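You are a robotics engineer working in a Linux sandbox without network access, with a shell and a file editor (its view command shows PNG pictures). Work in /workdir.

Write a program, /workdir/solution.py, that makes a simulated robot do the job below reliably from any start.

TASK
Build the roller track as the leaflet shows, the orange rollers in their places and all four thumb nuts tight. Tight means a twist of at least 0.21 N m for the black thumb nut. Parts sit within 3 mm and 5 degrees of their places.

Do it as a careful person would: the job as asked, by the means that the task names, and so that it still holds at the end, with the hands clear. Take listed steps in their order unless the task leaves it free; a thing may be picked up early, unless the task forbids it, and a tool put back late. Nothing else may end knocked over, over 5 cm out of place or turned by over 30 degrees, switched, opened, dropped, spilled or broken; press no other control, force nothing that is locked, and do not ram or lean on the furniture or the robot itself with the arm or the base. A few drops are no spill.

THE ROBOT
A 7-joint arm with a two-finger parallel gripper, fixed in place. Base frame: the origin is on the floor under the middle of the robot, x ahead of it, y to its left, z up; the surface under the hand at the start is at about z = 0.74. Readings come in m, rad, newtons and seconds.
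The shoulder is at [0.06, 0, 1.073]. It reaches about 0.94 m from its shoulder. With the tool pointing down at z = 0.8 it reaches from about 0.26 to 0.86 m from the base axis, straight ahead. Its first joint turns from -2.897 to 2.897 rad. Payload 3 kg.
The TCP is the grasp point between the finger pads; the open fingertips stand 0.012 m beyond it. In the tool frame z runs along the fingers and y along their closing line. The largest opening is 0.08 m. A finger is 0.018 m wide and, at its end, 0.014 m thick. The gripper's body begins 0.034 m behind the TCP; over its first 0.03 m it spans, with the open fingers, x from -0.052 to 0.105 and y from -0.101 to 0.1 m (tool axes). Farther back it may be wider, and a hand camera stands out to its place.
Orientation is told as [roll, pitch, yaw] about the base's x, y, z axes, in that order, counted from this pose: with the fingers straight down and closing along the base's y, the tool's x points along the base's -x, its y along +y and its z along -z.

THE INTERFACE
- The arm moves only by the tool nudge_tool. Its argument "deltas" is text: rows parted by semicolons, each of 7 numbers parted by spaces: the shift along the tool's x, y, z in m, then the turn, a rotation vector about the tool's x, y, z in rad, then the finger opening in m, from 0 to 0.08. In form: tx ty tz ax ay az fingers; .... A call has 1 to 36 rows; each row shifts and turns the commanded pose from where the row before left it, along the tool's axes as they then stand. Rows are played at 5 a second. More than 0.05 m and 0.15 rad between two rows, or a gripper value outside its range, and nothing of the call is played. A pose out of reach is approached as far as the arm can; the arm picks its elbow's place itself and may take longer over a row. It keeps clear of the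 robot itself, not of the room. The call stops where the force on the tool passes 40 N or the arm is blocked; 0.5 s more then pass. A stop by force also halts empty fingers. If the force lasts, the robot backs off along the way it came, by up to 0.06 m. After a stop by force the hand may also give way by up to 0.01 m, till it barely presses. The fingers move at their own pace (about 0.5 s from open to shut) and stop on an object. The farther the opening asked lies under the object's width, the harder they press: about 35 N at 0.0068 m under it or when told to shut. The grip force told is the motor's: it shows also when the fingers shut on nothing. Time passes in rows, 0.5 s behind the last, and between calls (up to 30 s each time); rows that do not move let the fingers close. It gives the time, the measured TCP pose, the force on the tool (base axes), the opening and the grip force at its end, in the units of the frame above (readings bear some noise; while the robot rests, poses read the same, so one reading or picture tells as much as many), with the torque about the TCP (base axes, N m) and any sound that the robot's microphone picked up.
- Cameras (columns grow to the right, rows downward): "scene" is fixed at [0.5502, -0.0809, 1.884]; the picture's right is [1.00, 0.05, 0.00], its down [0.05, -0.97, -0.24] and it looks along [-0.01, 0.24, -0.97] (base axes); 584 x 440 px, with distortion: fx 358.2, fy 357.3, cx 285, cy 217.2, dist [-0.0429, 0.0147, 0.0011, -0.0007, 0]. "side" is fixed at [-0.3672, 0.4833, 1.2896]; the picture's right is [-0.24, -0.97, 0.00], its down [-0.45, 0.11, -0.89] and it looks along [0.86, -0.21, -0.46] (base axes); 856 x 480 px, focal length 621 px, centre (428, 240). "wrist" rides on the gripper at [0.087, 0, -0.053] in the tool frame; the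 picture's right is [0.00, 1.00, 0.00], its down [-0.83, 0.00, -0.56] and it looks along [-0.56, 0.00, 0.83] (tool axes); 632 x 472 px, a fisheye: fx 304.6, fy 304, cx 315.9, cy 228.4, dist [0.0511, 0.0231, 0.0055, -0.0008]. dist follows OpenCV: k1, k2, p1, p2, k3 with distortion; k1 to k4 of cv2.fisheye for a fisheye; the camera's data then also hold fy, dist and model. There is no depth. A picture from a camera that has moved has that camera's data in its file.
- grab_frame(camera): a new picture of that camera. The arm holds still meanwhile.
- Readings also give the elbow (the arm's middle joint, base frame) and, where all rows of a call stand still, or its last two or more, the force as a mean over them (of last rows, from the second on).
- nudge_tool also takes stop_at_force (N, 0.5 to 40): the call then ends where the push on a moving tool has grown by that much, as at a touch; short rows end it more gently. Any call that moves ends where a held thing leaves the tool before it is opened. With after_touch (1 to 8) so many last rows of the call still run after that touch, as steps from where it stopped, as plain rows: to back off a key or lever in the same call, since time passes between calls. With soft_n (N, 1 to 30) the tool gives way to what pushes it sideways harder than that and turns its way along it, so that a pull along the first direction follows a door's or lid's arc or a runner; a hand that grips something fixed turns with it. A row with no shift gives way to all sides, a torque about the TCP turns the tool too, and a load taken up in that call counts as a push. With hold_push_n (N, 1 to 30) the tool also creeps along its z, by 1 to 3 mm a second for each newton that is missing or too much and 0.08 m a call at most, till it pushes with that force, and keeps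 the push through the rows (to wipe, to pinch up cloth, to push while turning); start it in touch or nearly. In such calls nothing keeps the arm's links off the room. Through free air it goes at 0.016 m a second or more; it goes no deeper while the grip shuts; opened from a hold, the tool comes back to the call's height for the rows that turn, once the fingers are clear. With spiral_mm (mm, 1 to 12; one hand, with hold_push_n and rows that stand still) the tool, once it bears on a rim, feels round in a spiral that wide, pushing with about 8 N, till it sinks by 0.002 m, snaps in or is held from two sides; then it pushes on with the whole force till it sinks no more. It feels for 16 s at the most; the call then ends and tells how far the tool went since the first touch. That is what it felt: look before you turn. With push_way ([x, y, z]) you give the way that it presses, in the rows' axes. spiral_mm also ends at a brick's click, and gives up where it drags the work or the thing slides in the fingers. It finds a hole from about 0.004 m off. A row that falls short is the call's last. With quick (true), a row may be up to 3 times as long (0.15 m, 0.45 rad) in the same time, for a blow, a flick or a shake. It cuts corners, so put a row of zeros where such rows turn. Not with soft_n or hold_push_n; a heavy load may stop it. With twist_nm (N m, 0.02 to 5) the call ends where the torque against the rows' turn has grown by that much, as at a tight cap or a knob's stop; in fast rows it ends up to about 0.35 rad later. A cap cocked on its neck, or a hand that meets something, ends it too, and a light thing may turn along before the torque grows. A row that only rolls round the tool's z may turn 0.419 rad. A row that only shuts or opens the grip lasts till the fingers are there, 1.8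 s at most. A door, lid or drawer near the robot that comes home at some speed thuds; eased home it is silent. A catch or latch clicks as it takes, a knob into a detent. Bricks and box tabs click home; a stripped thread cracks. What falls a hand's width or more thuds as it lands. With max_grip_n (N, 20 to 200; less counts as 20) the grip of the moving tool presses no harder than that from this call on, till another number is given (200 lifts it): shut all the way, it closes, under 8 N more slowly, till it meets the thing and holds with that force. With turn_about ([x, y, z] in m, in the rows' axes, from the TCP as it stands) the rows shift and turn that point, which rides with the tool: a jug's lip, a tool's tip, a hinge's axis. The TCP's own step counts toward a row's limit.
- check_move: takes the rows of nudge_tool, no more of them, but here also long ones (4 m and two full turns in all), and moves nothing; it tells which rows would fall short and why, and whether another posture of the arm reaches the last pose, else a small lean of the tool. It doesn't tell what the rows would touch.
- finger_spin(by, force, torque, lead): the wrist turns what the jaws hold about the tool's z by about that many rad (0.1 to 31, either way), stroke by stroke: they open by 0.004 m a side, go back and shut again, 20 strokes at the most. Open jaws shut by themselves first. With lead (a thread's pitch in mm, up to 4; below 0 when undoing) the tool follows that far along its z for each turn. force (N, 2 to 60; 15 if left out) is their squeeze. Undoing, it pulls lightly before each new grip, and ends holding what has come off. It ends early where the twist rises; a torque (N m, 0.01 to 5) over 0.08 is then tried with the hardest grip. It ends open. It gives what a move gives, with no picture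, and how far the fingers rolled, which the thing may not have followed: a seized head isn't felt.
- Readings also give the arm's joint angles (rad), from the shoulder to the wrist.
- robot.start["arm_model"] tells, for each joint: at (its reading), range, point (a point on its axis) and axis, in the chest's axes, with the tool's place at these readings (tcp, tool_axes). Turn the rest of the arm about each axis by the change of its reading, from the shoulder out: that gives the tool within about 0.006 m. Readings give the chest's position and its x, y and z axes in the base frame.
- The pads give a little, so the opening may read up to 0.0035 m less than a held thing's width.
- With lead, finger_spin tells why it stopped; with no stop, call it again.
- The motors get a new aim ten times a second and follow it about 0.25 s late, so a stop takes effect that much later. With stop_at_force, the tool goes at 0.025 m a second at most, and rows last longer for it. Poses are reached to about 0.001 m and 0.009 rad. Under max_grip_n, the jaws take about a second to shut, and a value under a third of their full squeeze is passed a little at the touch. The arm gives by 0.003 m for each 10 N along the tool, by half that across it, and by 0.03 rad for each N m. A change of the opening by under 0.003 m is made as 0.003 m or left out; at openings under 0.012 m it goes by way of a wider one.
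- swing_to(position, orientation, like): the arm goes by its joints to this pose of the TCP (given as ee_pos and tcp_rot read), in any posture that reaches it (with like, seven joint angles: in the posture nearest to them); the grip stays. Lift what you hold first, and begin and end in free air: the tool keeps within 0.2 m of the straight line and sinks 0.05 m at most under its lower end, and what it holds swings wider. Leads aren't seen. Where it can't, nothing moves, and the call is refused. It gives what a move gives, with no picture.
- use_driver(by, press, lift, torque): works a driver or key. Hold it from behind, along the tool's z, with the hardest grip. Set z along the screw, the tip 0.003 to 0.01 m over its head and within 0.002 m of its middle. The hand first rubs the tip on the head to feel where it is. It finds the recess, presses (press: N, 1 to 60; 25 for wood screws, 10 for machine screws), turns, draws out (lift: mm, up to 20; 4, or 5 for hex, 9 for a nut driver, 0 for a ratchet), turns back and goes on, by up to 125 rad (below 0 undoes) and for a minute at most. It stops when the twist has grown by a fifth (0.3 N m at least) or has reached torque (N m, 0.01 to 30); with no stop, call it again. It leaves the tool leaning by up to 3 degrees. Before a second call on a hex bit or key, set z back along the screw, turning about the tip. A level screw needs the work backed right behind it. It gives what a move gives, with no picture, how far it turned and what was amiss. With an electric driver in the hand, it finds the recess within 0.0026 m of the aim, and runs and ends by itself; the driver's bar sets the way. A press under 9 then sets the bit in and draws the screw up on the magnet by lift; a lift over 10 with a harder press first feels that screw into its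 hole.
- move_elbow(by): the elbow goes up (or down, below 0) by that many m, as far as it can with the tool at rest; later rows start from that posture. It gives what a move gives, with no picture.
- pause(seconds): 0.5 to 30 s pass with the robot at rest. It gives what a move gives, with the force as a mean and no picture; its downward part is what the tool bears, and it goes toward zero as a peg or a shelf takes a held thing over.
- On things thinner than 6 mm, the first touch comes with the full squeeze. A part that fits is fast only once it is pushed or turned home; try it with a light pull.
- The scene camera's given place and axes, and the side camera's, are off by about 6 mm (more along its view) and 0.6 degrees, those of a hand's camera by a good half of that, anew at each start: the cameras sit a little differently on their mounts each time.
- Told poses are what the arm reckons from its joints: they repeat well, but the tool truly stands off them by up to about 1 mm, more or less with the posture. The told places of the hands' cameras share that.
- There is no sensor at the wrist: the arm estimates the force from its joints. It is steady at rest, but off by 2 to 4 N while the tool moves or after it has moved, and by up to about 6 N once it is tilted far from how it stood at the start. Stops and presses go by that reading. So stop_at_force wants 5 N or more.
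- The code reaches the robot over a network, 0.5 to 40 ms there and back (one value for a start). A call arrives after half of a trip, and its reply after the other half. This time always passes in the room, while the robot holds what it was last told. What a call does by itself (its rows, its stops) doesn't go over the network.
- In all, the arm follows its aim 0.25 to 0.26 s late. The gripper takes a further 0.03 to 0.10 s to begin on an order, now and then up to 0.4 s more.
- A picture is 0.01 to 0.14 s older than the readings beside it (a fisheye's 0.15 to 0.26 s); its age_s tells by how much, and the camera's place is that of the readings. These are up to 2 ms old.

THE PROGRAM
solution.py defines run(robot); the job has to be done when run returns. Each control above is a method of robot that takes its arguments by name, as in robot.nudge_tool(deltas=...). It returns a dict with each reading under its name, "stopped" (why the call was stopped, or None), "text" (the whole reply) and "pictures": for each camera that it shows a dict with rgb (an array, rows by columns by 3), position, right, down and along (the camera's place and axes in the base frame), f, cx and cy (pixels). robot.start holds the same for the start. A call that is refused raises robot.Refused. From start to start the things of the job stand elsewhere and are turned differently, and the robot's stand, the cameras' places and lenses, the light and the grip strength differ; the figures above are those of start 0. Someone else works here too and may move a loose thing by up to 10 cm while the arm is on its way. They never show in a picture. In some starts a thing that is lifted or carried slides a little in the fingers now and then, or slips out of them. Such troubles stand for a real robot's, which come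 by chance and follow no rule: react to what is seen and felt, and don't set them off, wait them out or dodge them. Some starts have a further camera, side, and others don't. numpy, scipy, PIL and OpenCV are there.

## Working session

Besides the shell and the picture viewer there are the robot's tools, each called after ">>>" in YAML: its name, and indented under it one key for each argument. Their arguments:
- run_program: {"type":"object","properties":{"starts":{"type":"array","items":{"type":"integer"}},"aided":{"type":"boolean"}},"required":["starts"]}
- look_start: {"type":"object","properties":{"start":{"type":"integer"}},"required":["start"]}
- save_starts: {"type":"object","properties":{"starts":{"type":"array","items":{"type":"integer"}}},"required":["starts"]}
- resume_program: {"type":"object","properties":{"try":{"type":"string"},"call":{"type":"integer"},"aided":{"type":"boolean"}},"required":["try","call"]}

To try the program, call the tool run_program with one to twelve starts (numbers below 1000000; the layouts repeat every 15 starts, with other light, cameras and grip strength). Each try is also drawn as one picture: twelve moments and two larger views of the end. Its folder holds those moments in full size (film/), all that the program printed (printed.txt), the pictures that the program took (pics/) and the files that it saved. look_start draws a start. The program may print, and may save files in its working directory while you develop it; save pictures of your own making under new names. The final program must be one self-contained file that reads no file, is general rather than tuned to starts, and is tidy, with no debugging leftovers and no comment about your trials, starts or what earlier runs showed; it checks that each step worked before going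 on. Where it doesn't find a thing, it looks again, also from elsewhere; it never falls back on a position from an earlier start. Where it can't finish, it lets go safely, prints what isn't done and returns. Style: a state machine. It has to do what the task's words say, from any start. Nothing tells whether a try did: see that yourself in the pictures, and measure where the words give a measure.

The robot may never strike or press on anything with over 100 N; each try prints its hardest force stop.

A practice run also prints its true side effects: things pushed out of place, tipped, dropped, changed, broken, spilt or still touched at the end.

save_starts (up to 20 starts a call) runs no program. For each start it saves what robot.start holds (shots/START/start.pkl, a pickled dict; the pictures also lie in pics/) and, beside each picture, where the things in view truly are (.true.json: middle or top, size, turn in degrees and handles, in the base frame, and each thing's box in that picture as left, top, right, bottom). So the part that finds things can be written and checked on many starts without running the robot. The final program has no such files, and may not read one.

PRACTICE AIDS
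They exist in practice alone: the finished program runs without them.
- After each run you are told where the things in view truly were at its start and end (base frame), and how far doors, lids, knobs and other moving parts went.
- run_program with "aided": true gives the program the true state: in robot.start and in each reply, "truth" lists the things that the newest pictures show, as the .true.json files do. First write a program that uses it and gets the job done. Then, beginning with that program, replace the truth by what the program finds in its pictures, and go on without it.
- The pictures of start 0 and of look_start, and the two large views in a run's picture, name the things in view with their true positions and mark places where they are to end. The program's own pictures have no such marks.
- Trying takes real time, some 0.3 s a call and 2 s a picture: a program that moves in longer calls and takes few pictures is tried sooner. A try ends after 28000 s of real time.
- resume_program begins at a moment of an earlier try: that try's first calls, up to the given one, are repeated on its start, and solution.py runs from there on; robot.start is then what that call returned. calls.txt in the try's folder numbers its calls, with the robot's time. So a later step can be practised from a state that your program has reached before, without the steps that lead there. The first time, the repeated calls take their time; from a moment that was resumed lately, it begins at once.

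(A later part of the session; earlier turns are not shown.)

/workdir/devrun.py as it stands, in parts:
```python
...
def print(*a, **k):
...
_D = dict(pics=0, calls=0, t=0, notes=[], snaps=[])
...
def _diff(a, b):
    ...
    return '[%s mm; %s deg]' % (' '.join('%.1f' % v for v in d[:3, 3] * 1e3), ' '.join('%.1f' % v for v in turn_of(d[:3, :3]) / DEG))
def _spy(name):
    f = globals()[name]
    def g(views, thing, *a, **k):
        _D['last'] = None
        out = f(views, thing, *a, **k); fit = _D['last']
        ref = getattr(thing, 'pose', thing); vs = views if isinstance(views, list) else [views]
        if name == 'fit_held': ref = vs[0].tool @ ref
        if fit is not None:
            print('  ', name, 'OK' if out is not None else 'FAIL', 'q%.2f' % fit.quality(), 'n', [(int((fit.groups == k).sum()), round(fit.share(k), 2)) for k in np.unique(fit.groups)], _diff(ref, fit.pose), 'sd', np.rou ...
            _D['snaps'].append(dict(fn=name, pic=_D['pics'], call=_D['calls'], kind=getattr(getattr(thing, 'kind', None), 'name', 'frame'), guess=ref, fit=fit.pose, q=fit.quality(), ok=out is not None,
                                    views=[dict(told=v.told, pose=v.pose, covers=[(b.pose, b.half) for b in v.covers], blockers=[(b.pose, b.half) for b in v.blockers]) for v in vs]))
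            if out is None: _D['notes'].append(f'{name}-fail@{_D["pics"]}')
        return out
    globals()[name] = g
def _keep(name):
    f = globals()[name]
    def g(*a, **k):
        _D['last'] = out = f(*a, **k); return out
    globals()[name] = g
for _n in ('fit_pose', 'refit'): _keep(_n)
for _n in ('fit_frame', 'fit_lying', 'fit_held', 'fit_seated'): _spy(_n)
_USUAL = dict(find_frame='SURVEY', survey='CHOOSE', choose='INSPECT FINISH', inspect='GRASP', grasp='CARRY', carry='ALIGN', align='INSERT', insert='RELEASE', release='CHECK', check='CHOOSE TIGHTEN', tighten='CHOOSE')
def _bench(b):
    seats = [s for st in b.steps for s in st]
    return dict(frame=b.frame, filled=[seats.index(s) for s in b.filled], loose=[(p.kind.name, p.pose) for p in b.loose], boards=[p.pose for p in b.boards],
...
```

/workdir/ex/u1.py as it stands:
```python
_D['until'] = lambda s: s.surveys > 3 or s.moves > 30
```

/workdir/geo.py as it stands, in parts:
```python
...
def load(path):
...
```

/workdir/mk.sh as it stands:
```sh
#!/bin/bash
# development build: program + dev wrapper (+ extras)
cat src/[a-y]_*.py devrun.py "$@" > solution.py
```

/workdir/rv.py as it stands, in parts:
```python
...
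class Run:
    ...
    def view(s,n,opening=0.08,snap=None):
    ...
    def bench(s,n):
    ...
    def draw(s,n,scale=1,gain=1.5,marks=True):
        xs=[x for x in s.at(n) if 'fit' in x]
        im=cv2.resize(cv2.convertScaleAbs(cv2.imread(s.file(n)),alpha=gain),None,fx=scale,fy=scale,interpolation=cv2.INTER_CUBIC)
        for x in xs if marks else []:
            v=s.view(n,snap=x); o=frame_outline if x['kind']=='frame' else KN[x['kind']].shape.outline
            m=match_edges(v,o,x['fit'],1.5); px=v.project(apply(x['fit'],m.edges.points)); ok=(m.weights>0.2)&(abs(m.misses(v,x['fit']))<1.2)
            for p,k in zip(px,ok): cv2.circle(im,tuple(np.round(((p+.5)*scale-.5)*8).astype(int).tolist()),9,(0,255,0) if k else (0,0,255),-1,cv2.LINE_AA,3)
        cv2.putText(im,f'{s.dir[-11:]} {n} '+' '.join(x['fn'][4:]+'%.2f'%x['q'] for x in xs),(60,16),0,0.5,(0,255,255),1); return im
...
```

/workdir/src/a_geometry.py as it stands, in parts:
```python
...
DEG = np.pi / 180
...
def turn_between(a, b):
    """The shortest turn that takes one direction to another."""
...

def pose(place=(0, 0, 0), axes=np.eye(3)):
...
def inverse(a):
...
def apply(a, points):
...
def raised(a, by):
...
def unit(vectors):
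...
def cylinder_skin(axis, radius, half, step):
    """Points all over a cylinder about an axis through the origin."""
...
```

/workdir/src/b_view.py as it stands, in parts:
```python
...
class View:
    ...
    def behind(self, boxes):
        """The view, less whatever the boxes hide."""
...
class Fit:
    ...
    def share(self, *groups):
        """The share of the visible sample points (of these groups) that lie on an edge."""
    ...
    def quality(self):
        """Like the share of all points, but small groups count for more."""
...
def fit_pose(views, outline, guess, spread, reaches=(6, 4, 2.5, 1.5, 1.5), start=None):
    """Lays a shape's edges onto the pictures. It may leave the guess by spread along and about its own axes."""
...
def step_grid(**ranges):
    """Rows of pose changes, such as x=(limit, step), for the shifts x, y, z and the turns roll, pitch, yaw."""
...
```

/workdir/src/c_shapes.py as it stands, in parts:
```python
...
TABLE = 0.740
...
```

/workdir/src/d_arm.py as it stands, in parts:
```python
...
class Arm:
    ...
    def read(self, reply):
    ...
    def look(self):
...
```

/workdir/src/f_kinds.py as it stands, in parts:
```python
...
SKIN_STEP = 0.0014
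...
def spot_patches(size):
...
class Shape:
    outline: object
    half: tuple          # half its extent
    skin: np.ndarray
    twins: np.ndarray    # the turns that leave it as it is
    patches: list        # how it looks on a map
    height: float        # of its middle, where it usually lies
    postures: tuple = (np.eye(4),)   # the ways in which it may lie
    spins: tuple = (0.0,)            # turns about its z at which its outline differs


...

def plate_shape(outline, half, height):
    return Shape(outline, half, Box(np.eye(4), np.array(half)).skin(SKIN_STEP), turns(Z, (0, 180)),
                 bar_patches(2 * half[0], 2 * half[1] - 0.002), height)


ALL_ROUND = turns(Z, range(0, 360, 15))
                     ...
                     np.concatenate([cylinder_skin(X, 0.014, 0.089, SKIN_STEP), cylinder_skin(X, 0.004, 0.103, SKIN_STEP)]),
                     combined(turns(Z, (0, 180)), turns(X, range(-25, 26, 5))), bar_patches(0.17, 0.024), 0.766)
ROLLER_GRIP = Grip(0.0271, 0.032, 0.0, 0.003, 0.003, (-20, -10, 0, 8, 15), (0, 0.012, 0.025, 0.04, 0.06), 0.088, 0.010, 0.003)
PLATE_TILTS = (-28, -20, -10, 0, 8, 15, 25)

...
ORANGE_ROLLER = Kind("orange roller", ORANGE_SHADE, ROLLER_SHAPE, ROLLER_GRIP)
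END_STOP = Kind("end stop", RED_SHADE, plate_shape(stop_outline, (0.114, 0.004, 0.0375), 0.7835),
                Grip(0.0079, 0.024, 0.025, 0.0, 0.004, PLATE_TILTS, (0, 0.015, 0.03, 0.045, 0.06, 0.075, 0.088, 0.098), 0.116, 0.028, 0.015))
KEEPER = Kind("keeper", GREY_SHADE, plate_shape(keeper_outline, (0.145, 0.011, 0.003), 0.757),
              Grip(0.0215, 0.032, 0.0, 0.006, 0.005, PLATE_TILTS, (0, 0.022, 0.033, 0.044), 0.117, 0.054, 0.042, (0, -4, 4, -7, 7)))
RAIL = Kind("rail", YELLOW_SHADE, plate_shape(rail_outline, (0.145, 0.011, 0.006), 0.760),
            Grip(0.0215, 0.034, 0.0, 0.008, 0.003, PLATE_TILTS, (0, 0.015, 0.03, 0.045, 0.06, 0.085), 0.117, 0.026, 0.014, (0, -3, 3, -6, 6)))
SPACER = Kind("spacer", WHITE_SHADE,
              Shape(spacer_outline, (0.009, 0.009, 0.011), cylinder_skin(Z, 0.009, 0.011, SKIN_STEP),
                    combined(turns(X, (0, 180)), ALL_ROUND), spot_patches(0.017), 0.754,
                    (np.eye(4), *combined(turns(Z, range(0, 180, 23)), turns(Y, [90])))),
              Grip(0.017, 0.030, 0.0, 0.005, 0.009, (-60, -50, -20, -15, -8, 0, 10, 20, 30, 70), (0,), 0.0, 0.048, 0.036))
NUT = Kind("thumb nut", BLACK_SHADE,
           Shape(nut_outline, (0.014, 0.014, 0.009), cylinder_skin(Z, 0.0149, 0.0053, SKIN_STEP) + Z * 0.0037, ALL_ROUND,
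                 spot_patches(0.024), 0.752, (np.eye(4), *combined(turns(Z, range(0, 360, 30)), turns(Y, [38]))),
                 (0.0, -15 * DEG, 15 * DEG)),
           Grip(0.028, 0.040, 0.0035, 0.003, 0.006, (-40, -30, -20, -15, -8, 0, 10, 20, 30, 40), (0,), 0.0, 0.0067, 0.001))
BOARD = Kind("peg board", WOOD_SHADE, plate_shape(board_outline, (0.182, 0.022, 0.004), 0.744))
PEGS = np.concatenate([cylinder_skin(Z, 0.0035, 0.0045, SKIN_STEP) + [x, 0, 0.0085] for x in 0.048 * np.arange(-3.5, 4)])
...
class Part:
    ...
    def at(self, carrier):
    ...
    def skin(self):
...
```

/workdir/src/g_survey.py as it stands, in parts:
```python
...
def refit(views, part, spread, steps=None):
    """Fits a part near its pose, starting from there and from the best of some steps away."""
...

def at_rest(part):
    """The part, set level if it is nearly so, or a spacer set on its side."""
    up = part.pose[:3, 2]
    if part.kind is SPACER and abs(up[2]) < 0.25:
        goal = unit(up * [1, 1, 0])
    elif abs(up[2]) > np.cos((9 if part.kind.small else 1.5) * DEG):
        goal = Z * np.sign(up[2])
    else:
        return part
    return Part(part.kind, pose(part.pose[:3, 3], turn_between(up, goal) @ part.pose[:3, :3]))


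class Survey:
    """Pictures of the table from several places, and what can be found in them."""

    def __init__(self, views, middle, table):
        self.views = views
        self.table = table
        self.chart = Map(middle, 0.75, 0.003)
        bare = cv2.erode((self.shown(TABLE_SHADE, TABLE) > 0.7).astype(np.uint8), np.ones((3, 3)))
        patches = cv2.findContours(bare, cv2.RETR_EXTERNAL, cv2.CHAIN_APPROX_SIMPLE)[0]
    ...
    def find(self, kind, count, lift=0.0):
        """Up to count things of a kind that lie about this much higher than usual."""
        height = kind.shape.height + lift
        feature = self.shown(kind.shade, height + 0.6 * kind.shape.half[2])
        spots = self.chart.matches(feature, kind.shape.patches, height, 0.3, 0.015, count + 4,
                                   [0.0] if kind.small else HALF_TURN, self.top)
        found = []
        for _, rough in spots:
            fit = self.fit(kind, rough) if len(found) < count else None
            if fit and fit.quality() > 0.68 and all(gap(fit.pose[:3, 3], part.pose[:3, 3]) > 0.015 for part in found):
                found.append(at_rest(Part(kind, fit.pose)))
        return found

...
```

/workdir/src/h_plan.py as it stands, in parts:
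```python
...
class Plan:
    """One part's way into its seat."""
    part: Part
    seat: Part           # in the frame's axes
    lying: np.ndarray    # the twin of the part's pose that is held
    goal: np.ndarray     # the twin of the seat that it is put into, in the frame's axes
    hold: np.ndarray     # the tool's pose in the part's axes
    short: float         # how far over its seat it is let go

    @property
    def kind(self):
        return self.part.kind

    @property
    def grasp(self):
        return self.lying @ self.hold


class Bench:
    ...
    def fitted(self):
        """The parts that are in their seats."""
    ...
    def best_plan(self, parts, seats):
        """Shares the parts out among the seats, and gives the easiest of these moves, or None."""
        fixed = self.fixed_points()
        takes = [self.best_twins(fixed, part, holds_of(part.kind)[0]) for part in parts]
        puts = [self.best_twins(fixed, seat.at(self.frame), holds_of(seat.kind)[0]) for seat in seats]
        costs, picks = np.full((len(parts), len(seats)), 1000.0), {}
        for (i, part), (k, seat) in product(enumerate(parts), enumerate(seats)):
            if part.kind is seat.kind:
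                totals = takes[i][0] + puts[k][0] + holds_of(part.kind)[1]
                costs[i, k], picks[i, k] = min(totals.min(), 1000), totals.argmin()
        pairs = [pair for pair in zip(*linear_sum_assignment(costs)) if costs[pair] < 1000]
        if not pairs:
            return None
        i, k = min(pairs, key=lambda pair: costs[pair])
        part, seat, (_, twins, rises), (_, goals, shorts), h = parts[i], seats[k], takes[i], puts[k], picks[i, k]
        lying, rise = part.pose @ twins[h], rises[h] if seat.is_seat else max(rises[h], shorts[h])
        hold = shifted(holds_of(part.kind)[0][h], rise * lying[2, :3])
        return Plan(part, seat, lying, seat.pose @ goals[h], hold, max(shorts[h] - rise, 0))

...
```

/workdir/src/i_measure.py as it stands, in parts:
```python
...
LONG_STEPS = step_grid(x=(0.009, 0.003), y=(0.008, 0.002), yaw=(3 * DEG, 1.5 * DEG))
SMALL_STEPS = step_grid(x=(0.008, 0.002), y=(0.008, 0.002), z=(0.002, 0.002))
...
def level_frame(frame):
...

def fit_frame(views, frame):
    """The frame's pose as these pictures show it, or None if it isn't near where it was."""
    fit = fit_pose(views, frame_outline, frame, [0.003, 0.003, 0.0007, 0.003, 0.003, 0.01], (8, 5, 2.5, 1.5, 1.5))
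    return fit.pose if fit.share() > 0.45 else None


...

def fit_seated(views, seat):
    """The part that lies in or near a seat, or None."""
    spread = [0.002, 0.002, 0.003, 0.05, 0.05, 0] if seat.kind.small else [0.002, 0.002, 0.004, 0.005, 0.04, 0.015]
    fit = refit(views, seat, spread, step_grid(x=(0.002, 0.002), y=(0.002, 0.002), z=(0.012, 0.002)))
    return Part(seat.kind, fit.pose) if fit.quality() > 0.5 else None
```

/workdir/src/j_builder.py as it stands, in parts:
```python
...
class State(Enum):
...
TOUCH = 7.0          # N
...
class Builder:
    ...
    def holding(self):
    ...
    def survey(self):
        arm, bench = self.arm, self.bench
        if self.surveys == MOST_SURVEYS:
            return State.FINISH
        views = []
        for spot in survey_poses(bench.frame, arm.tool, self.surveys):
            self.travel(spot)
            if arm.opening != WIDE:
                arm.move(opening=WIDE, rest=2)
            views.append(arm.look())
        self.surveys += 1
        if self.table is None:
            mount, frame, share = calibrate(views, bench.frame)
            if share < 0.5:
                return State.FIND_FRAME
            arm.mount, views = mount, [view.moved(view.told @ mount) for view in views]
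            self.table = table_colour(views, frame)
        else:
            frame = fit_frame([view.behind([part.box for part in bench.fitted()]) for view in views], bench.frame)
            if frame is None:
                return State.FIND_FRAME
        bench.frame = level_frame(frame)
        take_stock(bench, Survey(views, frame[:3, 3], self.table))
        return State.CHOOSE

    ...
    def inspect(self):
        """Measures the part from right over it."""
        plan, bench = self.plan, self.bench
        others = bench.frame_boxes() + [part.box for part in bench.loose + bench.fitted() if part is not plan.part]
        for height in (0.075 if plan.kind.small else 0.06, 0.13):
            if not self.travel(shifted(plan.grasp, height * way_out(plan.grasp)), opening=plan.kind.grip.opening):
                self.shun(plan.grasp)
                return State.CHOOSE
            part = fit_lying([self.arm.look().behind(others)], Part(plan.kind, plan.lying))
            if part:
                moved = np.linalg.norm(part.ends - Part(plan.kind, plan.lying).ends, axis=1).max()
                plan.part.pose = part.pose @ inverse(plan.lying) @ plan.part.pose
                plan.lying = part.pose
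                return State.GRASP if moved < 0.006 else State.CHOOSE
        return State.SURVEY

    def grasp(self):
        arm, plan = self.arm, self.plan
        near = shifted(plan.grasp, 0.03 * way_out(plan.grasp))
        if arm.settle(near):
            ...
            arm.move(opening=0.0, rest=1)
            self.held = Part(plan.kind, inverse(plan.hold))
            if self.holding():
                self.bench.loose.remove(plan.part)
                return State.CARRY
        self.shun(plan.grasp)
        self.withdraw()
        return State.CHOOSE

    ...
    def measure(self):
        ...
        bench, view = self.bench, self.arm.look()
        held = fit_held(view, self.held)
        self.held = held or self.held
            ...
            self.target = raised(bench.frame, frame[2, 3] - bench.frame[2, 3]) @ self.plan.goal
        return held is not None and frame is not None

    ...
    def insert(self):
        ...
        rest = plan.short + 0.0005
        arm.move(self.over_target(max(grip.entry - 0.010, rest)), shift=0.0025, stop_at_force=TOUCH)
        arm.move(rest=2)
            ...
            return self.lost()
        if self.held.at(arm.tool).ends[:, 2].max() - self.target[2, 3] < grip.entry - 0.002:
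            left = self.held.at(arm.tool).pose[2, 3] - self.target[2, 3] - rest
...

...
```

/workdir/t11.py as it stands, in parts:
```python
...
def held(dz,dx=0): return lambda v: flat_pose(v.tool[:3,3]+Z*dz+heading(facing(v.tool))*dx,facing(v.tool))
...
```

```bash
cd /workdir && python3 - <<'E'
import pickle,glob,json,collections
import numpy as np
S=set();Hs=collections.defaultdict(set)
for f in sorted(glob.glob('shots/*/start.pkl')):
    d=pickle.load(open(f,'rb')); S.add(tuple(np.round(d['chest position'],3))+tuple(np.round(d['arm_model']['joints'][1]['point'],3)) if 'joints' in d['arm_model'] else tuple(np.round(d['chest position'],3)))
    for t in json.load(open(f.replace('start.pkl','pics/000_scene.true.json')))['things']: Hs[t['name']].add((t['centre'][2],t.get('tilt')))
print(S); print(dict(Hs))
E
cat src/i_measure.py | sed -n '/^def track_outline/,$p' | head -5
```

```text
{(np.float64(0.0), np.float64(0.0), np.float64(1.073))}
{'track frame': {(0.789, 0)}, 'grey track roller': {(0.766, 90)}, 'orange brake roller': {(0.766, 90)}, 'axle keeper': {(0.757, 0)}, 'yellow guide rail': {(0.746, 0), (0.76, 0)}, 'red end stop': {(0.784, 0)}, 'white spacer': {(0.759, 0), (0.751, 0), (0.749, 90)}}
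def track_outline(seats, eye):
    """The edges of the frame, of its studs, and of the parts in these seats."""
    edges = [frame_outline(eye)]
    edges += [Edges.flanks(eye - stud, Z, (0.001, 0.05), 0.004, 16, ANY, STUD_EDGE).at(pose(stud)) for stud in STUDS]
    edges += [seat.kind.shape.outline(apply(inverse(seat.pose), eye)).at(seat.pose) for seat in seats]
```

```bash
cd /workdir && python3 - <<'E'
def sub(f,a,b,n=1):
    s=open(f).read(); assert s.count(a)>=1,(f,a); open(f,'w').write(s.replace(a,b) if n==0 else s.replace(a,b,n))
def cut(f,a,b,new):
    s=open(f).read(); i=s.index(a); j=s.index(b,i+1) if b else len(s); open(f,'w').write(s[:i]+new+s[j:])
f='src/f_kinds.py'
sub(f,'''    postures: tuple =''','''    support: float       # how high over the table its tray, rack or board holds its underside
    postures: tuple =''')
sub(f,'def plate_shape(outline, half, height):','def plate_shape(outline, half, support):')
sub(f,'0.002), height)','0.002), support)')
sub(f,'''    height: float        # of its middle, where it usually lies\n''','')
sub(f,'0.024), 0.766)','0.024), 0.012)')
sub(f,'0.0375), 0.7835)','0.0375), 0.006)')
sub(f,'0.003), 0.757)','0.003), 0.014)')
sub(f,'0.006), 0.760)','0.006), 0.014)')
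sub(f,'spot_patches(0.017), 0.754','spot_patches(0.017), 0.008')
sub(f,'spot_patches(0.024), 0.752','spot_patches(0.024), 0.008')
sub(f,'0.004), 0.744)','0.004), 0.0)')
sub(f,'''Shape(nut_outline, (0.014, 0.014, 0.009), cylinder_skin(Z, 0.0149, 0.0053, SKIN_STEP) + Z * 0.0037, ALL_ROUND,
''','''Shape(nut_outline, (0.014, 0.014, 0.009), NUT_SKIN, ALL_ROUND,
''')
sub(f,'''PLATE_TILTS = (''','''NUT_SKIN = np.concatenate([cylinder_skin(Z, 0.0149, 0.0053, SKIN_STEP) + Z * 0.0037, cylinder_skin(Z, 0.007, 0.009, SKIN_STEP)])
PLATE_TILTS = (''')
f='src/g_survey.py'
sub(f,'height = kind.shape.height + lift','height = TABLE + kind.shape.support * (0.4 if kind.small else 1) + kind.shape.half[2] + lift')
cut(f,'def at_rest','class Survey','''def at_rest(part):
    """The part, set level on the table or on its support, if it nearly lies so. Otherwise the very same part."""
    up = part.pose[:3, 2]
    on_side = part.kind is SPACER and abs(up[2]) < 0.25
    goal = unit(up * [1, 1, 0]) if on_side else Z * np.sign(up[2])
    level = Part(part.kind, pose(part.pose[:3, 3], turn_between(up, goal) @ part.pose[:3, :3]))
    fall = min(level.skin[:, 2].min() - TABLE - np.array([0, part.kind.shape.support]), key=abs)
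    if abs(fall) < 0.003 and (on_side or abs(up[2]) > np.cos((9 if part.kind.small else 1.5) * DEG)):
        return Part(part.kind, raised(level.pose, -fall))
    return part


''')
f='src/i_measure.py'
cut(f,'def fit_frame','def fit_seated','''def fit_frame(views, frame, seats):
    """The pose of the frame with parts in these seats, or None if it isn't near where it was."""
    fit = fit_pose(views, partial(track_outline, seats), frame, [0.002, 0.002, 0.0004, 0.001, 0.001, 0.008])
    return level_frame(fit.pose) if fit.share() > 0.55 else None


def fit_lying(views, part):
    """The part as these pictures show it, or None if it isn't near where it was."""
    if part.kind.small:
        fit = refit(views, part, [0.005, 0.005, 0.0005, 0.05, 0.05, 0], SMALL_STEPS)
    else:
        fit = refit(views, part, [0.005, 0.005, 0.003, 0.005, 0.01, 0.03], LONG_STEPS)
    found = Part(part.kind, fit.pose)
    resting = at_rest(found)
    if resting is not found:
        level = abs(resting.pose[2, :3])
        found.pose = refit(views, resting, np.r_[0.002 * (1 - level), 0.02 * level]).pose
    return found if fit.quality() > 0.5 else None


def fit_held(view, held, lifted):
    """The part between the pads, in the tool's axes, or None. Once lifted, it may have slid or swung there."""
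    part, closing = held.at(view.tool), view.tool[:3, 1]
    if part.kind.small:
        fit = refit([view], part, [0.002, 0.0007, 0.002, 0.005, 0.02, 0], step_grid(x=(0.003, 0.0015), z=(0.006, 0.0015)))
        # One picture hardly tells how far off so small a thing is, so the step is taken the likeliest way.
        step, across = fit.pose[:3, 3] - part.pose[:3, 3], unit(np.cross(closing, part.pose[:3, 3] - view.eye))
        way = across * np.square([0.3, 0.3, 1] if lifted else [1, 1, 0.3])
        fit.pose[:3, 3] = part.pose[:3, 3] + closing * (step @ closing) + way * (step @ across) / (way @ across)
    else:
        fit = refit([view], part, [0.003, 0.0007, 0.0001, 0.001, 0.001, 0.002])
        steps = step_grid(x=(0.012, 0.003), z=(0.008, 0.002), pitch=(16 * DEG, 2 * DEG))
        pivot = inverse(held.pose)[:3, 3]
        steps[:, :3] += pivot - Rotation.from_rotvec(steps[:, 3:]).apply(pivot)
        slid = refit([view], part, [0.005, 0.0007, 0.005, 0.001, 0.05, 0.002], steps)
        fit = slid if slid.quality() > fit.quality() + 0.1 else fit
    return Part(part.kind, inverse(view.tool) @ fit.pose) if fit.quality() > 0.5 else None


''')
f='src/j_builder.py'
sub(f,'''            frame = fit_frame([view.behind([part.box for part in bench.fitted()]) for view in views], bench.frame)
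''','''            frame = fit_frame(views, bench.frame, bench.filled)
''')
sub(f,'''            self.held = Part(plan.kind, inverse(plan.hold))
            if self.holding():
''','''            self.held = Part(plan.kind, inverse(plan.hold))
            self.held.pose[[0, 2], 3] = (inverse(arm.tool) @ plan.lying)[[0, 2], 3]
            found = self.holding() and fit_held(arm.look(), self.held, False)
            if found:
                self.held = found
''')
cut(f,'''        held = fit_held(view, self.held)''','''        return held is not None''','''        held = fit_held(view, self.held, True)
        self.held = held or self.held
        frame = fit_frame([view.behind([part.solid for part in [self.held.at(view.tool), *bench.loose]])], bench.frame, bench.filled)
        if frame is not None:
            bench.frame, self.target = frame, frame @ self.plan.goal
''')
sub(f,'''shift=0.0025, stop_at_force=TOUCH)''','''shift=0.002, stop_at_force=2 * TOUCH)''')
sub(f,'''< grip.entry - 0.002:''','''< grip.entry - 0.004:''')
sub(f,'''[part.box for part in bench.loose + bench.fitted() if''','''[part.solid for part in bench.loose + bench.fitted() if''')
f='devrun.py'
cut(f,'def _spy','_USUAL','''def _spy(name):
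    f = globals()[name]
    def g(views, thing, *a, **k):
        _D['fits'] = []
        out = f(views, thing, *a, **k); fits = _D['fits']; fit = max(fits, key=Fit.quality)
        ref = getattr(thing, 'pose', thing); vs = views if isinstance(views, list) else [views]
        res = fit.pose if out is None else getattr(out, 'pose', out)
        if name == 'fit_held': ref = vs[0].tool @ ref; res = res if out is None else vs[0].tool @ res
        print('  ', name, f'@{_D["pics"]}', 'OK' if out is not None else 'FAIL', 'q', *['%.2f' % x.quality() for x in fits], 'n', *[f'{(fit.groups == k).sum()}:{fit.share(k):.1f}' for k in np.unique(fit.groups)], _diff(ref, res), *([_diff(ref, fits[-1].pose)] if name == 'fit_held' and len(fits) > 1 else []))
        _D['snaps'].append(dict(fn=name, pic=_D['pics'], call=_D['calls'], kind=getattr(getattr(thing, 'kind', None), 'name', 'frame'), guess=ref, fit=res, q=fit.quality(), ok=out is not None,
                                views=[dict(told=v.told, pose=v.pose, covers=[(b.pose, b.half) for b in v.covers], blockers=[(b.pose, b.half) for b in v.blockers]) for v in vs]))
        if out is None: _D['notes'].append(f'{name}-fail@{_D["pics"]}')
        return out
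    globals()[name] = g
def _keep(name):
    f = globals()[name]
    def g(*a, **k):
        _D['depth'] = _D.get('depth', 0) + 1; out = f(*a, **k); _D['depth'] -= 1
        if not _D['depth']: _D.setdefault('fits', []).append(out)
        return out
    globals()[name] = g
for _n in ('fit_pose', 'refit'): _keep(_n)
for _n in ('fit_frame', 'fit_lying', 'fit_held', 'fit_seated'): _spy(_n)
''')
sub('rv.py',"o=frame_outline if","o=partial(track_outline,s.bench(n).filled) if")
E
./mk.sh ex/u1.py; OMP_NUM_THREADS=1 timeout 200 python3 t15.py 0
```

```text
0 1 end  1.7 rai  0.8 ora  0.6 kee  1.2 gre  0.6 spa  1.0 [90, 0, 0, 0] thu   [0, 0, 0, 0] 47s
```

```bash
cd /workdir && cat > ed.py <<'E'
def sub(f,a,b,n=1):
    s=open(f).read(); assert s.count(a)>=1,(f,a); open(f,'w').write(s.replace(a,b) if n==0 else s.replace(a,b,n))
def cut(f,a,b,new):
    s=open(f).read(); i=s.index(a); j=s.index(b,i+1) if b else len(s); open(f,'w').write(s[:i]+new+s[j:])
E
python3 - <<'E'
from ed import *
f='src/h_plan.py'
sub(f,'''    lying: np.ndarray    # the twin of the part's pose that is held''','''    twin: np.ndarray     # the turn of the part that the hold is counted from''')
sub(f,'''    @property
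    def grasp(self):''','''    @property
    def lying(self):
        return self.part.pose @ self.twin

    @property
    def grasp(self):''')
sub(f,'Plan(part, seat, lying,','Plan(part, seat, twins[h],')
f='src/j_builder.py'
cut(f,'''            part = fit_lying(''','''                return State.GRASP''','''            part = fit_lying([self.arm.look().behind(others)], plan.part)
            if part:
                moved = np.linalg.norm(part.ends - plan.part.ends, axis=1).max()
                plan.part.pose = part.pose
''')
E
./mk.sh ex/u1.py
```

```text
(no output)
```

>>> run_program:
  starts: [0,3,6,4,8,13]

```text
start 0: the program ran to its end; ended at 1264 s after 600 calls; force stops 0; side effects: none; picture: runs/016_start0/film.png
truly, at the start (base frame, m): track frame middle [0.593, 0.303, 0.789], turned -42.0 degrees; grey track roller middle [0.248, 0.436, 0.766], turned 46.0 degrees; grey track roller middle [0.31, 0.499, 0.766], turned 46.0 degrees; grey track roller middle [0.341, 0.53, 0.766], turned 46.0 degrees; grey track roller middle [0.402, 0.593, 0.766], turned 46.0 degrees; orange brake roller middle [0.279, 0.468, 0.766], turned 46.0 degrees; grey track roller middle [0.433, 0.625, 0.766], turned 46.0 degrees; orange brake roller middle [0.372, 0.562, 0.766], turned 46.0 degrees; axle keeper middle [0.757, 0.104, 0.757], turned 28.0 degrees; yellow guide rail middle [0.804, 0.016, 0.76], turned 28.0 degrees; axle keeper middle [0.781, 0.06, 0.757], turned 28.0 degrees; yellow guide rail middle [0.828, -0.028, 0.76], turned 28.0 degrees; red end stop middle [0.852, -0.075, 0.784], turned 28.0 degrees; white spacer middle [0.483, 0.067, 0.751], turned -81.0 degrees; white spacer middle [0.479, 0.196, 0.749], turned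 -43.0 degrees; white spacer middle [0.55, 0.136, 0.751], turned 137.0 degrees
truly, at the end (base frame, m): track frame middle [0.593, 0.302, 0.789], turned -42.0 degrees; grey track roller middle [0.521, 0.367, 0.779], turned -42.0 degrees; grey track roller middle [0.554, 0.337, 0.779], turned -42.0 degrees; grey track roller middle [0.652, 0.25, 0.779], turned -42.0 degrees; grey track roller middle [0.487, 0.396, 0.779], turned -42.0 degrees; orange brake roller middle [0.685, 0.221, 0.779], turned -42.0 degrees; grey track roller middle [0.587, 0.308, 0.779], turned 138.0 degrees; orange brake roller middle [0.619, 0.279, 0.779], turned -42.0 degrees; axle keeper middle [0.518, 0.232, 0.788], turned 139.0 degrees; yellow guide rail middle [0.655, 0.385, 0.819], turned 139.0 degrees; axle keeper middle [0.654, 0.385, 0.788], turned 138.0 degrees; yellow guide rail middle [0.655, 0.385, 0.831], turned 138.0 degrees; red end stop middle [0.704, 0.203, 0.794], turned 48.0 degrees; white spacer middle [0.573, 0.459, 0.802], turned -45.0 degrees; white spacer middle [0.436, 0.304, 0.802], turned -26.0 degrees; white spacer middle [0.6, 0.158, 0.802], turned 125.0 degrees
filled 14 tight 0 t 1263.6 pics 218 cpu 538; fit_lying-fail@107; fit_lying-fail@108; inspect>SURVEY rail @108; choose>SURVEY  @118; choose>SURVEY  @128; choose>SURVEY  @138; choose>SURVEY  @148; choose>SURVEY  @158; choose>SURVEY  @168; choose>SURVEY  @178; choose>SURVEY  @188; choose>SURVEY  @198; choose>SURVEY  @208; choose>SURVEY  @218; survey>FINISH  @218

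start 3: the program ran to its end; ended at 1245 s after 593 calls; force stops 0; side effects: none; picture: runs/016_start3/film.png
truly, at the start (base frame, m): track frame middle [0.564, 0.418, 0.789], turned 117.0 degrees; grey track roller middle [0.183, 0.517, 0.766], turned 43.0 degrees; grey track roller middle [0.247, 0.577, 0.766], turned 43.0 degrees; grey track roller middle [0.279, 0.607, 0.766], turned 43.0 degrees; grey track roller middle [0.343, 0.668, 0.766], turned 43.0 degrees; orange brake roller middle [0.215, 0.547, 0.766], turned 43.0 degrees; grey track roller middle [0.375, 0.698, 0.766], turned 43.0 degrees; orange brake roller middle [0.311, 0.637, 0.766], turned 43.0 degrees; axle keeper middle [0.678, 0.174, 0.757], turned 59.0 degrees; yellow guide rail middle [0.763, 0.123, 0.76], turned 59.0 degrees; axle keeper middle [0.721, 0.148, 0.757], turned 59.0 degrees; yellow guide rail middle [0.806, 0.097, 0.76], turned 59.0 degrees; red end stop middle [0.852, 0.069, 0.784], turned 59.0 degrees; white spacer middle [0.301, 0.395, 0.759], turned -45.0 degrees; white spacer middle [0.416, 0.209, 0.751], turned 145.0 degrees; white spacer middle [0.383, 0.325, 0.759], turned 112.0 degrees
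truly, at the end (base frame, m): track frame middle [0.564, 0.418, 0.789], turned 117.0 degrees; grey track roller middle [0.588, 0.37, 0.779], turned 117.0 degrees; grey track roller middle [0.608, 0.332, 0.779], turned -63.0 degrees; grey track roller middle [0.569, 0.41, 0.779], turned -63.0 degrees; grey track roller middle [0.628, 0.292, 0.779], turned -63.0 degrees; orange brake roller middle [0.549, 0.45, 0.779], turned -63.0 degrees; grey track roller middle [0.529, 0.488, 0.779], turned -63.0 degrees; orange brake roller middle [0.509, 0.528, 0.779], turned -63.0 degrees; axle keeper middle [0.661, 0.456, 0.788], turned 117.0 degrees; yellow guide rail middle [0.476, 0.364, 0.819], turned 117.0 degrees; axle keeper middle [0.476, 0.363, 0.788], turned 117.0 degrees; yellow guide rail middle [0.477, 0.363, 0.831], turned 117.0 degrees; red end stop middle [0.497, 0.551, 0.794], turned 27.0 degrees; white spacer middle [0.426, 0.461, 0.802], turned -47.0 degrees; white spacer middle [0.71, 0.358, 0.802], turned 142.0 degrees; white spacer middle [0.611, 0.554, 0.802], turned 62.0 degrees
filled 14 tight 0 t 1244.9 pics 221 cpu 522; insert>ALIGN grey roller @39; fit_lying-fail@110; fit_lying-fail@111; inspect>SURVEY rail @111; choose>SURVEY  @121; choose>SURVEY  @131; choose>SURVEY  @141; choose>SURVEY  @151; choose>SURVEY  @161; choose>SURVEY  @171; choose>SURVEY  @181; choose>SURVEY  @191; choose>SURVEY  @201; choose>SURVEY  @211; choose>SURVEY  @221; survey>FINISH  @221

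start 6: the program ran to its end; ended at 1218 s after 577 calls; force stops 0; side effects: none; picture: runs/016_start6/film.png
truly, at the start (base frame, m): track frame middle [0.474, 0.459, 0.789], turned -45.0 degrees; grey track roller middle [0.06, 0.576, 0.766], turned 41.0 degrees; grey track roller middle [0.127, 0.633, 0.766], turned 41.0 degrees; grey track roller middle [0.16, 0.662, 0.766], turned 41.0 degrees; grey track roller middle [0.227, 0.72, 0.766], turned 41.0 degrees; orange brake roller middle [0.094, 0.604, 0.766], turned 41.0 degrees; grey track roller middle [0.26, 0.749, 0.766], turned 41.0 degrees; orange brake roller middle [0.193, 0.691, 0.766], turned 41.0 degrees; axle keeper middle [0.613, 0.217, 0.757], turned 69.0 degrees; yellow guide rail middle [0.707, 0.182, 0.76], turned 69.0 degrees; axle keeper middle [0.66, 0.2, 0.757], turned 69.0 degrees; yellow guide rail middle [0.754, 0.164, 0.76], turned 69.0 degrees; red end stop middle [0.803, 0.146, 0.784], turned 69.0 degrees; white spacer middle [0.007, 0.539, 0.751], turned -1.0 degrees; white spacer middle [0.198, 0.484, 0.751], turned 93.0 degrees; white spacer middle [0.469, 0.26, 0.751], turned -133.0 degrees
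truly, at the end (base frame, m): track frame middle [0.474, 0.458, 0.789], turned -45.0 degrees; grey track roller middle [0.53, 0.402, 0.779], turned -45.0 degrees; grey track roller middle [0.374, 0.559, 0.779], turned -45.0 degrees; grey track roller middle [0.437, 0.496, 0.779], turned 135.0 degrees; grey track roller middle [0.406, 0.527, 0.779], turned 135.0 degrees; orange brake roller middle [0.499, 0.434, 0.779], turned -45.0 degrees; grey track roller middle [0.468, 0.465, 0.779], turned 135.0 degrees; orange brake roller middle [0.562, 0.371, 0.779], turned 135.0 degrees; axle keeper middle [0.396, 0.392, 0.788], turned 135.0 degrees; yellow guide rail middle [0.396, 0.391, 0.819], turned 135.0 degrees; axle keeper middle [0.542, 0.538, 0.788], turned 135.0 degrees; yellow guide rail middle [0.395, 0.391, 0.831], turned 135.0 degrees; red end stop middle [0.579, 0.353, 0.794], turned 45.0 degrees; white spacer middle [0.472, 0.314, 0.802], turned -44.0 degrees; white spacer middle [0.618, 0.459, 0.802], turned 109.0 degrees; white spacer middle [0.463, 0.615, 0.802], turned -133.0 degrees
filled 14 tight 0 t 1217.7 pics 219 cpu 530; inspect>CHOOSE grey roller @47; fit_lying-fail@108; fit_lying-fail@109; inspect>SURVEY rail @109; choose>SURVEY  @119; choose>SURVEY  @129; choose>SURVEY  @139; choose>SURVEY  @149; choose>SURVEY  @159; choose>SURVEY  @169; choose>SURVEY  @179; choose>SURVEY  @189; choose>SURVEY  @199; choose>SURVEY  @209; choose>SURVEY  @219; survey>FINISH  @219

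start 4: the program ran to its end; ended at 1304 s after 627 calls; force stops 0; side effects: none; picture: runs/016_start4/film.png
truly, at the start (base frame, m): track frame middle [0.5, 0.333, 0.789], turned -45.0 degrees; grey track roller middle [0.127, 0.505, 0.766], turned 44.0 degrees; grey track roller middle [0.191, 0.566, 0.766], turned 44.0 degrees; grey track roller middle [0.222, 0.596, 0.766], turned 44.0 degrees; grey track roller middle [0.286, 0.657, 0.766], turned 44.0 degrees; orange brake roller middle [0.159, 0.535, 0.766], turned 44.0 degrees; grey track roller middle [0.317, 0.688, 0.766], turned 44.0 degrees; orange brake roller middle [0.254, 0.627, 0.766], turned 44.0 degrees; axle keeper middle [0.647, 0.186, 0.757], turned 42.0 degrees; yellow guide rail middle [0.715, 0.112, 0.76], turned 42.0 degrees; axle keeper middle [0.681, 0.149, 0.757], turned 42.0 degrees; yellow guide rail middle [0.738, 0.063, 0.76], turned -135.0 degrees; red end stop middle [0.784, 0.036, 0.784], turned 42.0 degrees; white spacer middle [0.365, 0.505, 0.751], turned -42.0 degrees; white spacer middle [0.135, 0.345, 0.751], turned 68.0 degrees; white spacer middle [0.509, 0.001, 0.751], turned 90.0 degrees
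truly, at the end (base frame, m): track frame middle [0.5, 0.333, 0.789], turned -45.0 degrees; grey track roller middle [0.556, 0.277, 0.779], turned 135.0 degrees; grey track roller middle [0.494, 0.339, 0.779], turned 135.0 degrees; grey track roller middle [0.463, 0.37, 0.779], turned -45.0 degrees; grey track roller middle [0.4, 0.432, 0.779], turned -45.0 degrees; orange brake roller middle [0.525, 0.308, 0.779], turned -45.0 degrees; grey track roller middle [0.431, 0.401, 0.779], turned -45.0 degrees; orange brake roller middle [0.587, 0.245, 0.779], turned -45.0 degrees; axle keeper middle [0.422, 0.266, 0.788], turned -45.0 degrees; yellow guide rail middle [0.567, 0.412, 0.819], turned 135.0 degrees; axle keeper middle [0.567, 0.412, 0.788], turned 135.0 degrees; yellow guide rail middle [0.567, 0.412, 0.831], turned -45.0 degrees; red end stop middle [0.606, 0.228, 0.794], turned 45.0 degrees; white spacer middle [0.644, 0.335, 0.802], turned -137.0 degrees; white spacer middle [0.488, 0.489, 0.802], turned 38.0 degrees; white spacer middle [0.499, 0.189, 0.802], turned 106.0 degrees
filled 14 tight 0 t 1304.2 pics 230 cpu 538; fit_lying-fail@119; fit_lying-fail@120; inspect>SURVEY rail @120; choose>SURVEY  @130; choose>SURVEY  @140; choose>SURVEY  @150; choose>SURVEY  @160; choose>SURVEY  @170; choose>SURVEY  @180; choose>SURVEY  @190; choose>SURVEY  @200; choose>SURVEY  @210; choose>SURVEY  @220; choose>SURVEY  @230; survey>FINISH  @230

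start 8: the program ran to its end; ended at 1326 s after 654 calls; force stops 0; side effects: none; picture: runs/016_start8/film.png
truly, at the start (base frame, m): track frame middle [0.47, 0.395, 0.789], turned -46.0 degrees; grey track roller middle [0.07, 0.501, 0.766], turned 42.0 degrees; grey track roller middle [0.135, 0.561, 0.766], turned 42.0 degrees; grey track roller middle [0.168, 0.59, 0.766], turned 42.0 degrees; grey track roller middle [0.233, 0.65, 0.766], turned 42.0 degrees; orange brake roller middle [0.103, 0.531, 0.766], turned 42.0 degrees; grey track roller middle [0.265, 0.679, 0.766], turned 42.0 degrees; orange brake roller middle [0.2, 0.62, 0.766], turned 42.0 degrees; axle keeper middle [0.57, 0.168, 0.757], turned 40.0 degrees; yellow guide rail middle [0.635, 0.092, 0.76], turned 40.0 degrees; axle keeper middle [0.602, 0.13, 0.757], turned 40.0 degrees; yellow guide rail middle [0.667, 0.054, 0.76], turned 40.0 degrees; red end stop middle [0.702, 0.013, 0.784], turned 40.0 degrees; white spacer middle [0.232, 0.406, 0.751], turned 104.0 degrees; white spacer middle [0.284, 0.271, 0.759], turned 67.0 degrees; white spacer middle [0.305, 0.229, 0.759], turned 27.0 degrees
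truly, at the end (base frame, m): track frame middle [0.47, 0.395, 0.789], turned -46.0 degrees; grey track roller middle [0.372, 0.497, 0.779], turned 134.0 degrees; grey track roller middle [0.403, 0.465, 0.779], turned -46.0 degrees; grey track roller middle [0.525, 0.339, 0.779], turned -46.0 degrees; grey track roller middle [0.434, 0.433, 0.779], turned -46.0 degrees; orange brake roller middle [0.495, 0.37, 0.779], turned 134.0 degrees; grey track roller middle [0.465, 0.401, 0.779], turned -46.0 degrees; orange brake roller middle [0.556, 0.308, 0.779], turned -46.0 degrees; axle keeper middle [0.538, 0.474, 0.788], turned -46.0 degrees; yellow guide rail middle [0.539, 0.474, 0.831], turned 134.0 degrees; axle keeper middle [0.391, 0.33, 0.788], turned 134.0 degrees; yellow guide rail middle [0.538, 0.474, 0.819], turned 134.0 degrees; red end stop middle [0.574, 0.288, 0.794], turned 44.0 degrees; white spacer middle [0.314, 0.409, 0.802], turned 133.0 degrees; white spacer middle [0.615, 0.394, 0.802], turned 48.0 degrees; white spacer middle [0.467, 0.251, 0.802], turned -63.0 degrees
filled 14 tight 0 t 1326.1 pics 245 cpu 535; insert>ALIGN grey roller @39; insert>ALIGN grey roller @42; insert>ALIGN grey roller @45; insert>ALIGN grey roller @48; insert>ALIGN orange roller @57; insert>ALIGN orange roller @60; insert>ALIGN orange roller @63; fit_lying-fail@134; fit_lying-fail@135; inspect>SURVEY rail @135; choose>SURVEY  @145; choose>SURVEY  @155; choose>SURVEY  @165; choose>SURVEY  @175; choose>SURVEY  @185; choose>SURVEY  @195; choose>SURVEY  @205; choose>SURVEY  @215; choose>SURVEY  @225; choose>SURVEY  @235; choose>SURVEY  @245; survey>FINISH  @245

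start 13: the program ran to its end; ended at 883 s after 703 calls; force stops 0; side effects: none; picture: runs/016_start13/film.png
truly, at the start (base frame, m): track frame middle [0.572, 0.368, 0.789], turned -40.0 degrees; grey track roller middle [0.185, 0.452, 0.766], turned 51.0 degrees; grey track roller middle [0.241, 0.52, 0.766], turned 51.0 degrees; grey track roller middle [0.269, 0.554, 0.766], turned 51.0 degrees; grey track roller middle [0.325, 0.622, 0.766], turned 51.0 degrees; orange brake roller middle [0.213, 0.486, 0.766], turned 51.0 degrees; grey track roller middle [0.353, 0.656, 0.766], turned 51.0 degrees; orange brake roller middle [0.297, 0.588, 0.766], turned 51.0 degrees; axle keeper middle [0.807, 0.204, 0.757], turned 30.0 degrees; yellow guide rail middle [0.856, 0.117, 0.76], turned 30.0 degrees; axle keeper middle [0.832, 0.161, 0.757], turned 30.0 degrees; yellow guide rail middle [0.881, 0.074, 0.76], turned 30.0 degrees; red end stop middle [0.908, 0.028, 0.784], turned 30.0 degrees; white spacer middle [0.111, 0.433, 0.751], turned -120.0 degrees; white spacer middle [0.516, 0.037, 0.751], turned -41.0 degrees; white spacer middle [0.274, 0.269, 0.751], turned 159.0 degrees
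truly, at the end (base frame, m): track frame middle [0.572, 0.368, 0.789], turned -40.0 degrees; grey track roller middle [0.498, 0.43, 0.779], turned -40.0 degrees; grey track roller middle [0.531, 0.402, 0.779], turned -40.0 degrees; grey track roller middle [0.565, 0.374, 0.779], turned -40.0 degrees; grey track roller middle [0.632, 0.318, 0.779], turned -40.0 degrees; orange brake roller middle [0.667, 0.289, 0.779], turned -40.0 degrees; grey track roller middle [0.464, 0.459, 0.779], turned -40.0 degrees; orange brake roller middle [0.599, 0.346, 0.779], turned -40.0 degrees; axle keeper middle [0.498, 0.295, 0.788], turned 140.0 degrees; yellow guide rail middle [0.498, 0.294, 0.819], turned 140.0 degrees; axle keeper middle [0.63, 0.453, 0.788], turned 140.0 degrees; yellow guide rail middle [0.881, 0.074, 0.76], turned 30.0 degrees; red end stop middle [0.685, 0.272, 0.794], turned 50.0 degrees; white spacer middle [0.414, 0.365, 0.802], turned -160.0 degrees; white spacer middle [0.583, 0.223, 0.802], turned -21.0 degrees; white spacer middle [0.715, 0.381, 0.802], turned 133.0 degrees
filled 14 tight 0 t 882.8 pics 214 cpu 116; insert>ALIGN grey roller @33; insert>ALIGN grey roller @36; insert>ALIGN grey roller @39; insert>ALIGN grey roller @42; insert>ALIGN grey roller @57; insert>ALIGN grey roller @60; insert>ALIGN grey roller @63; insert>ALIGN rail @126; until
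```

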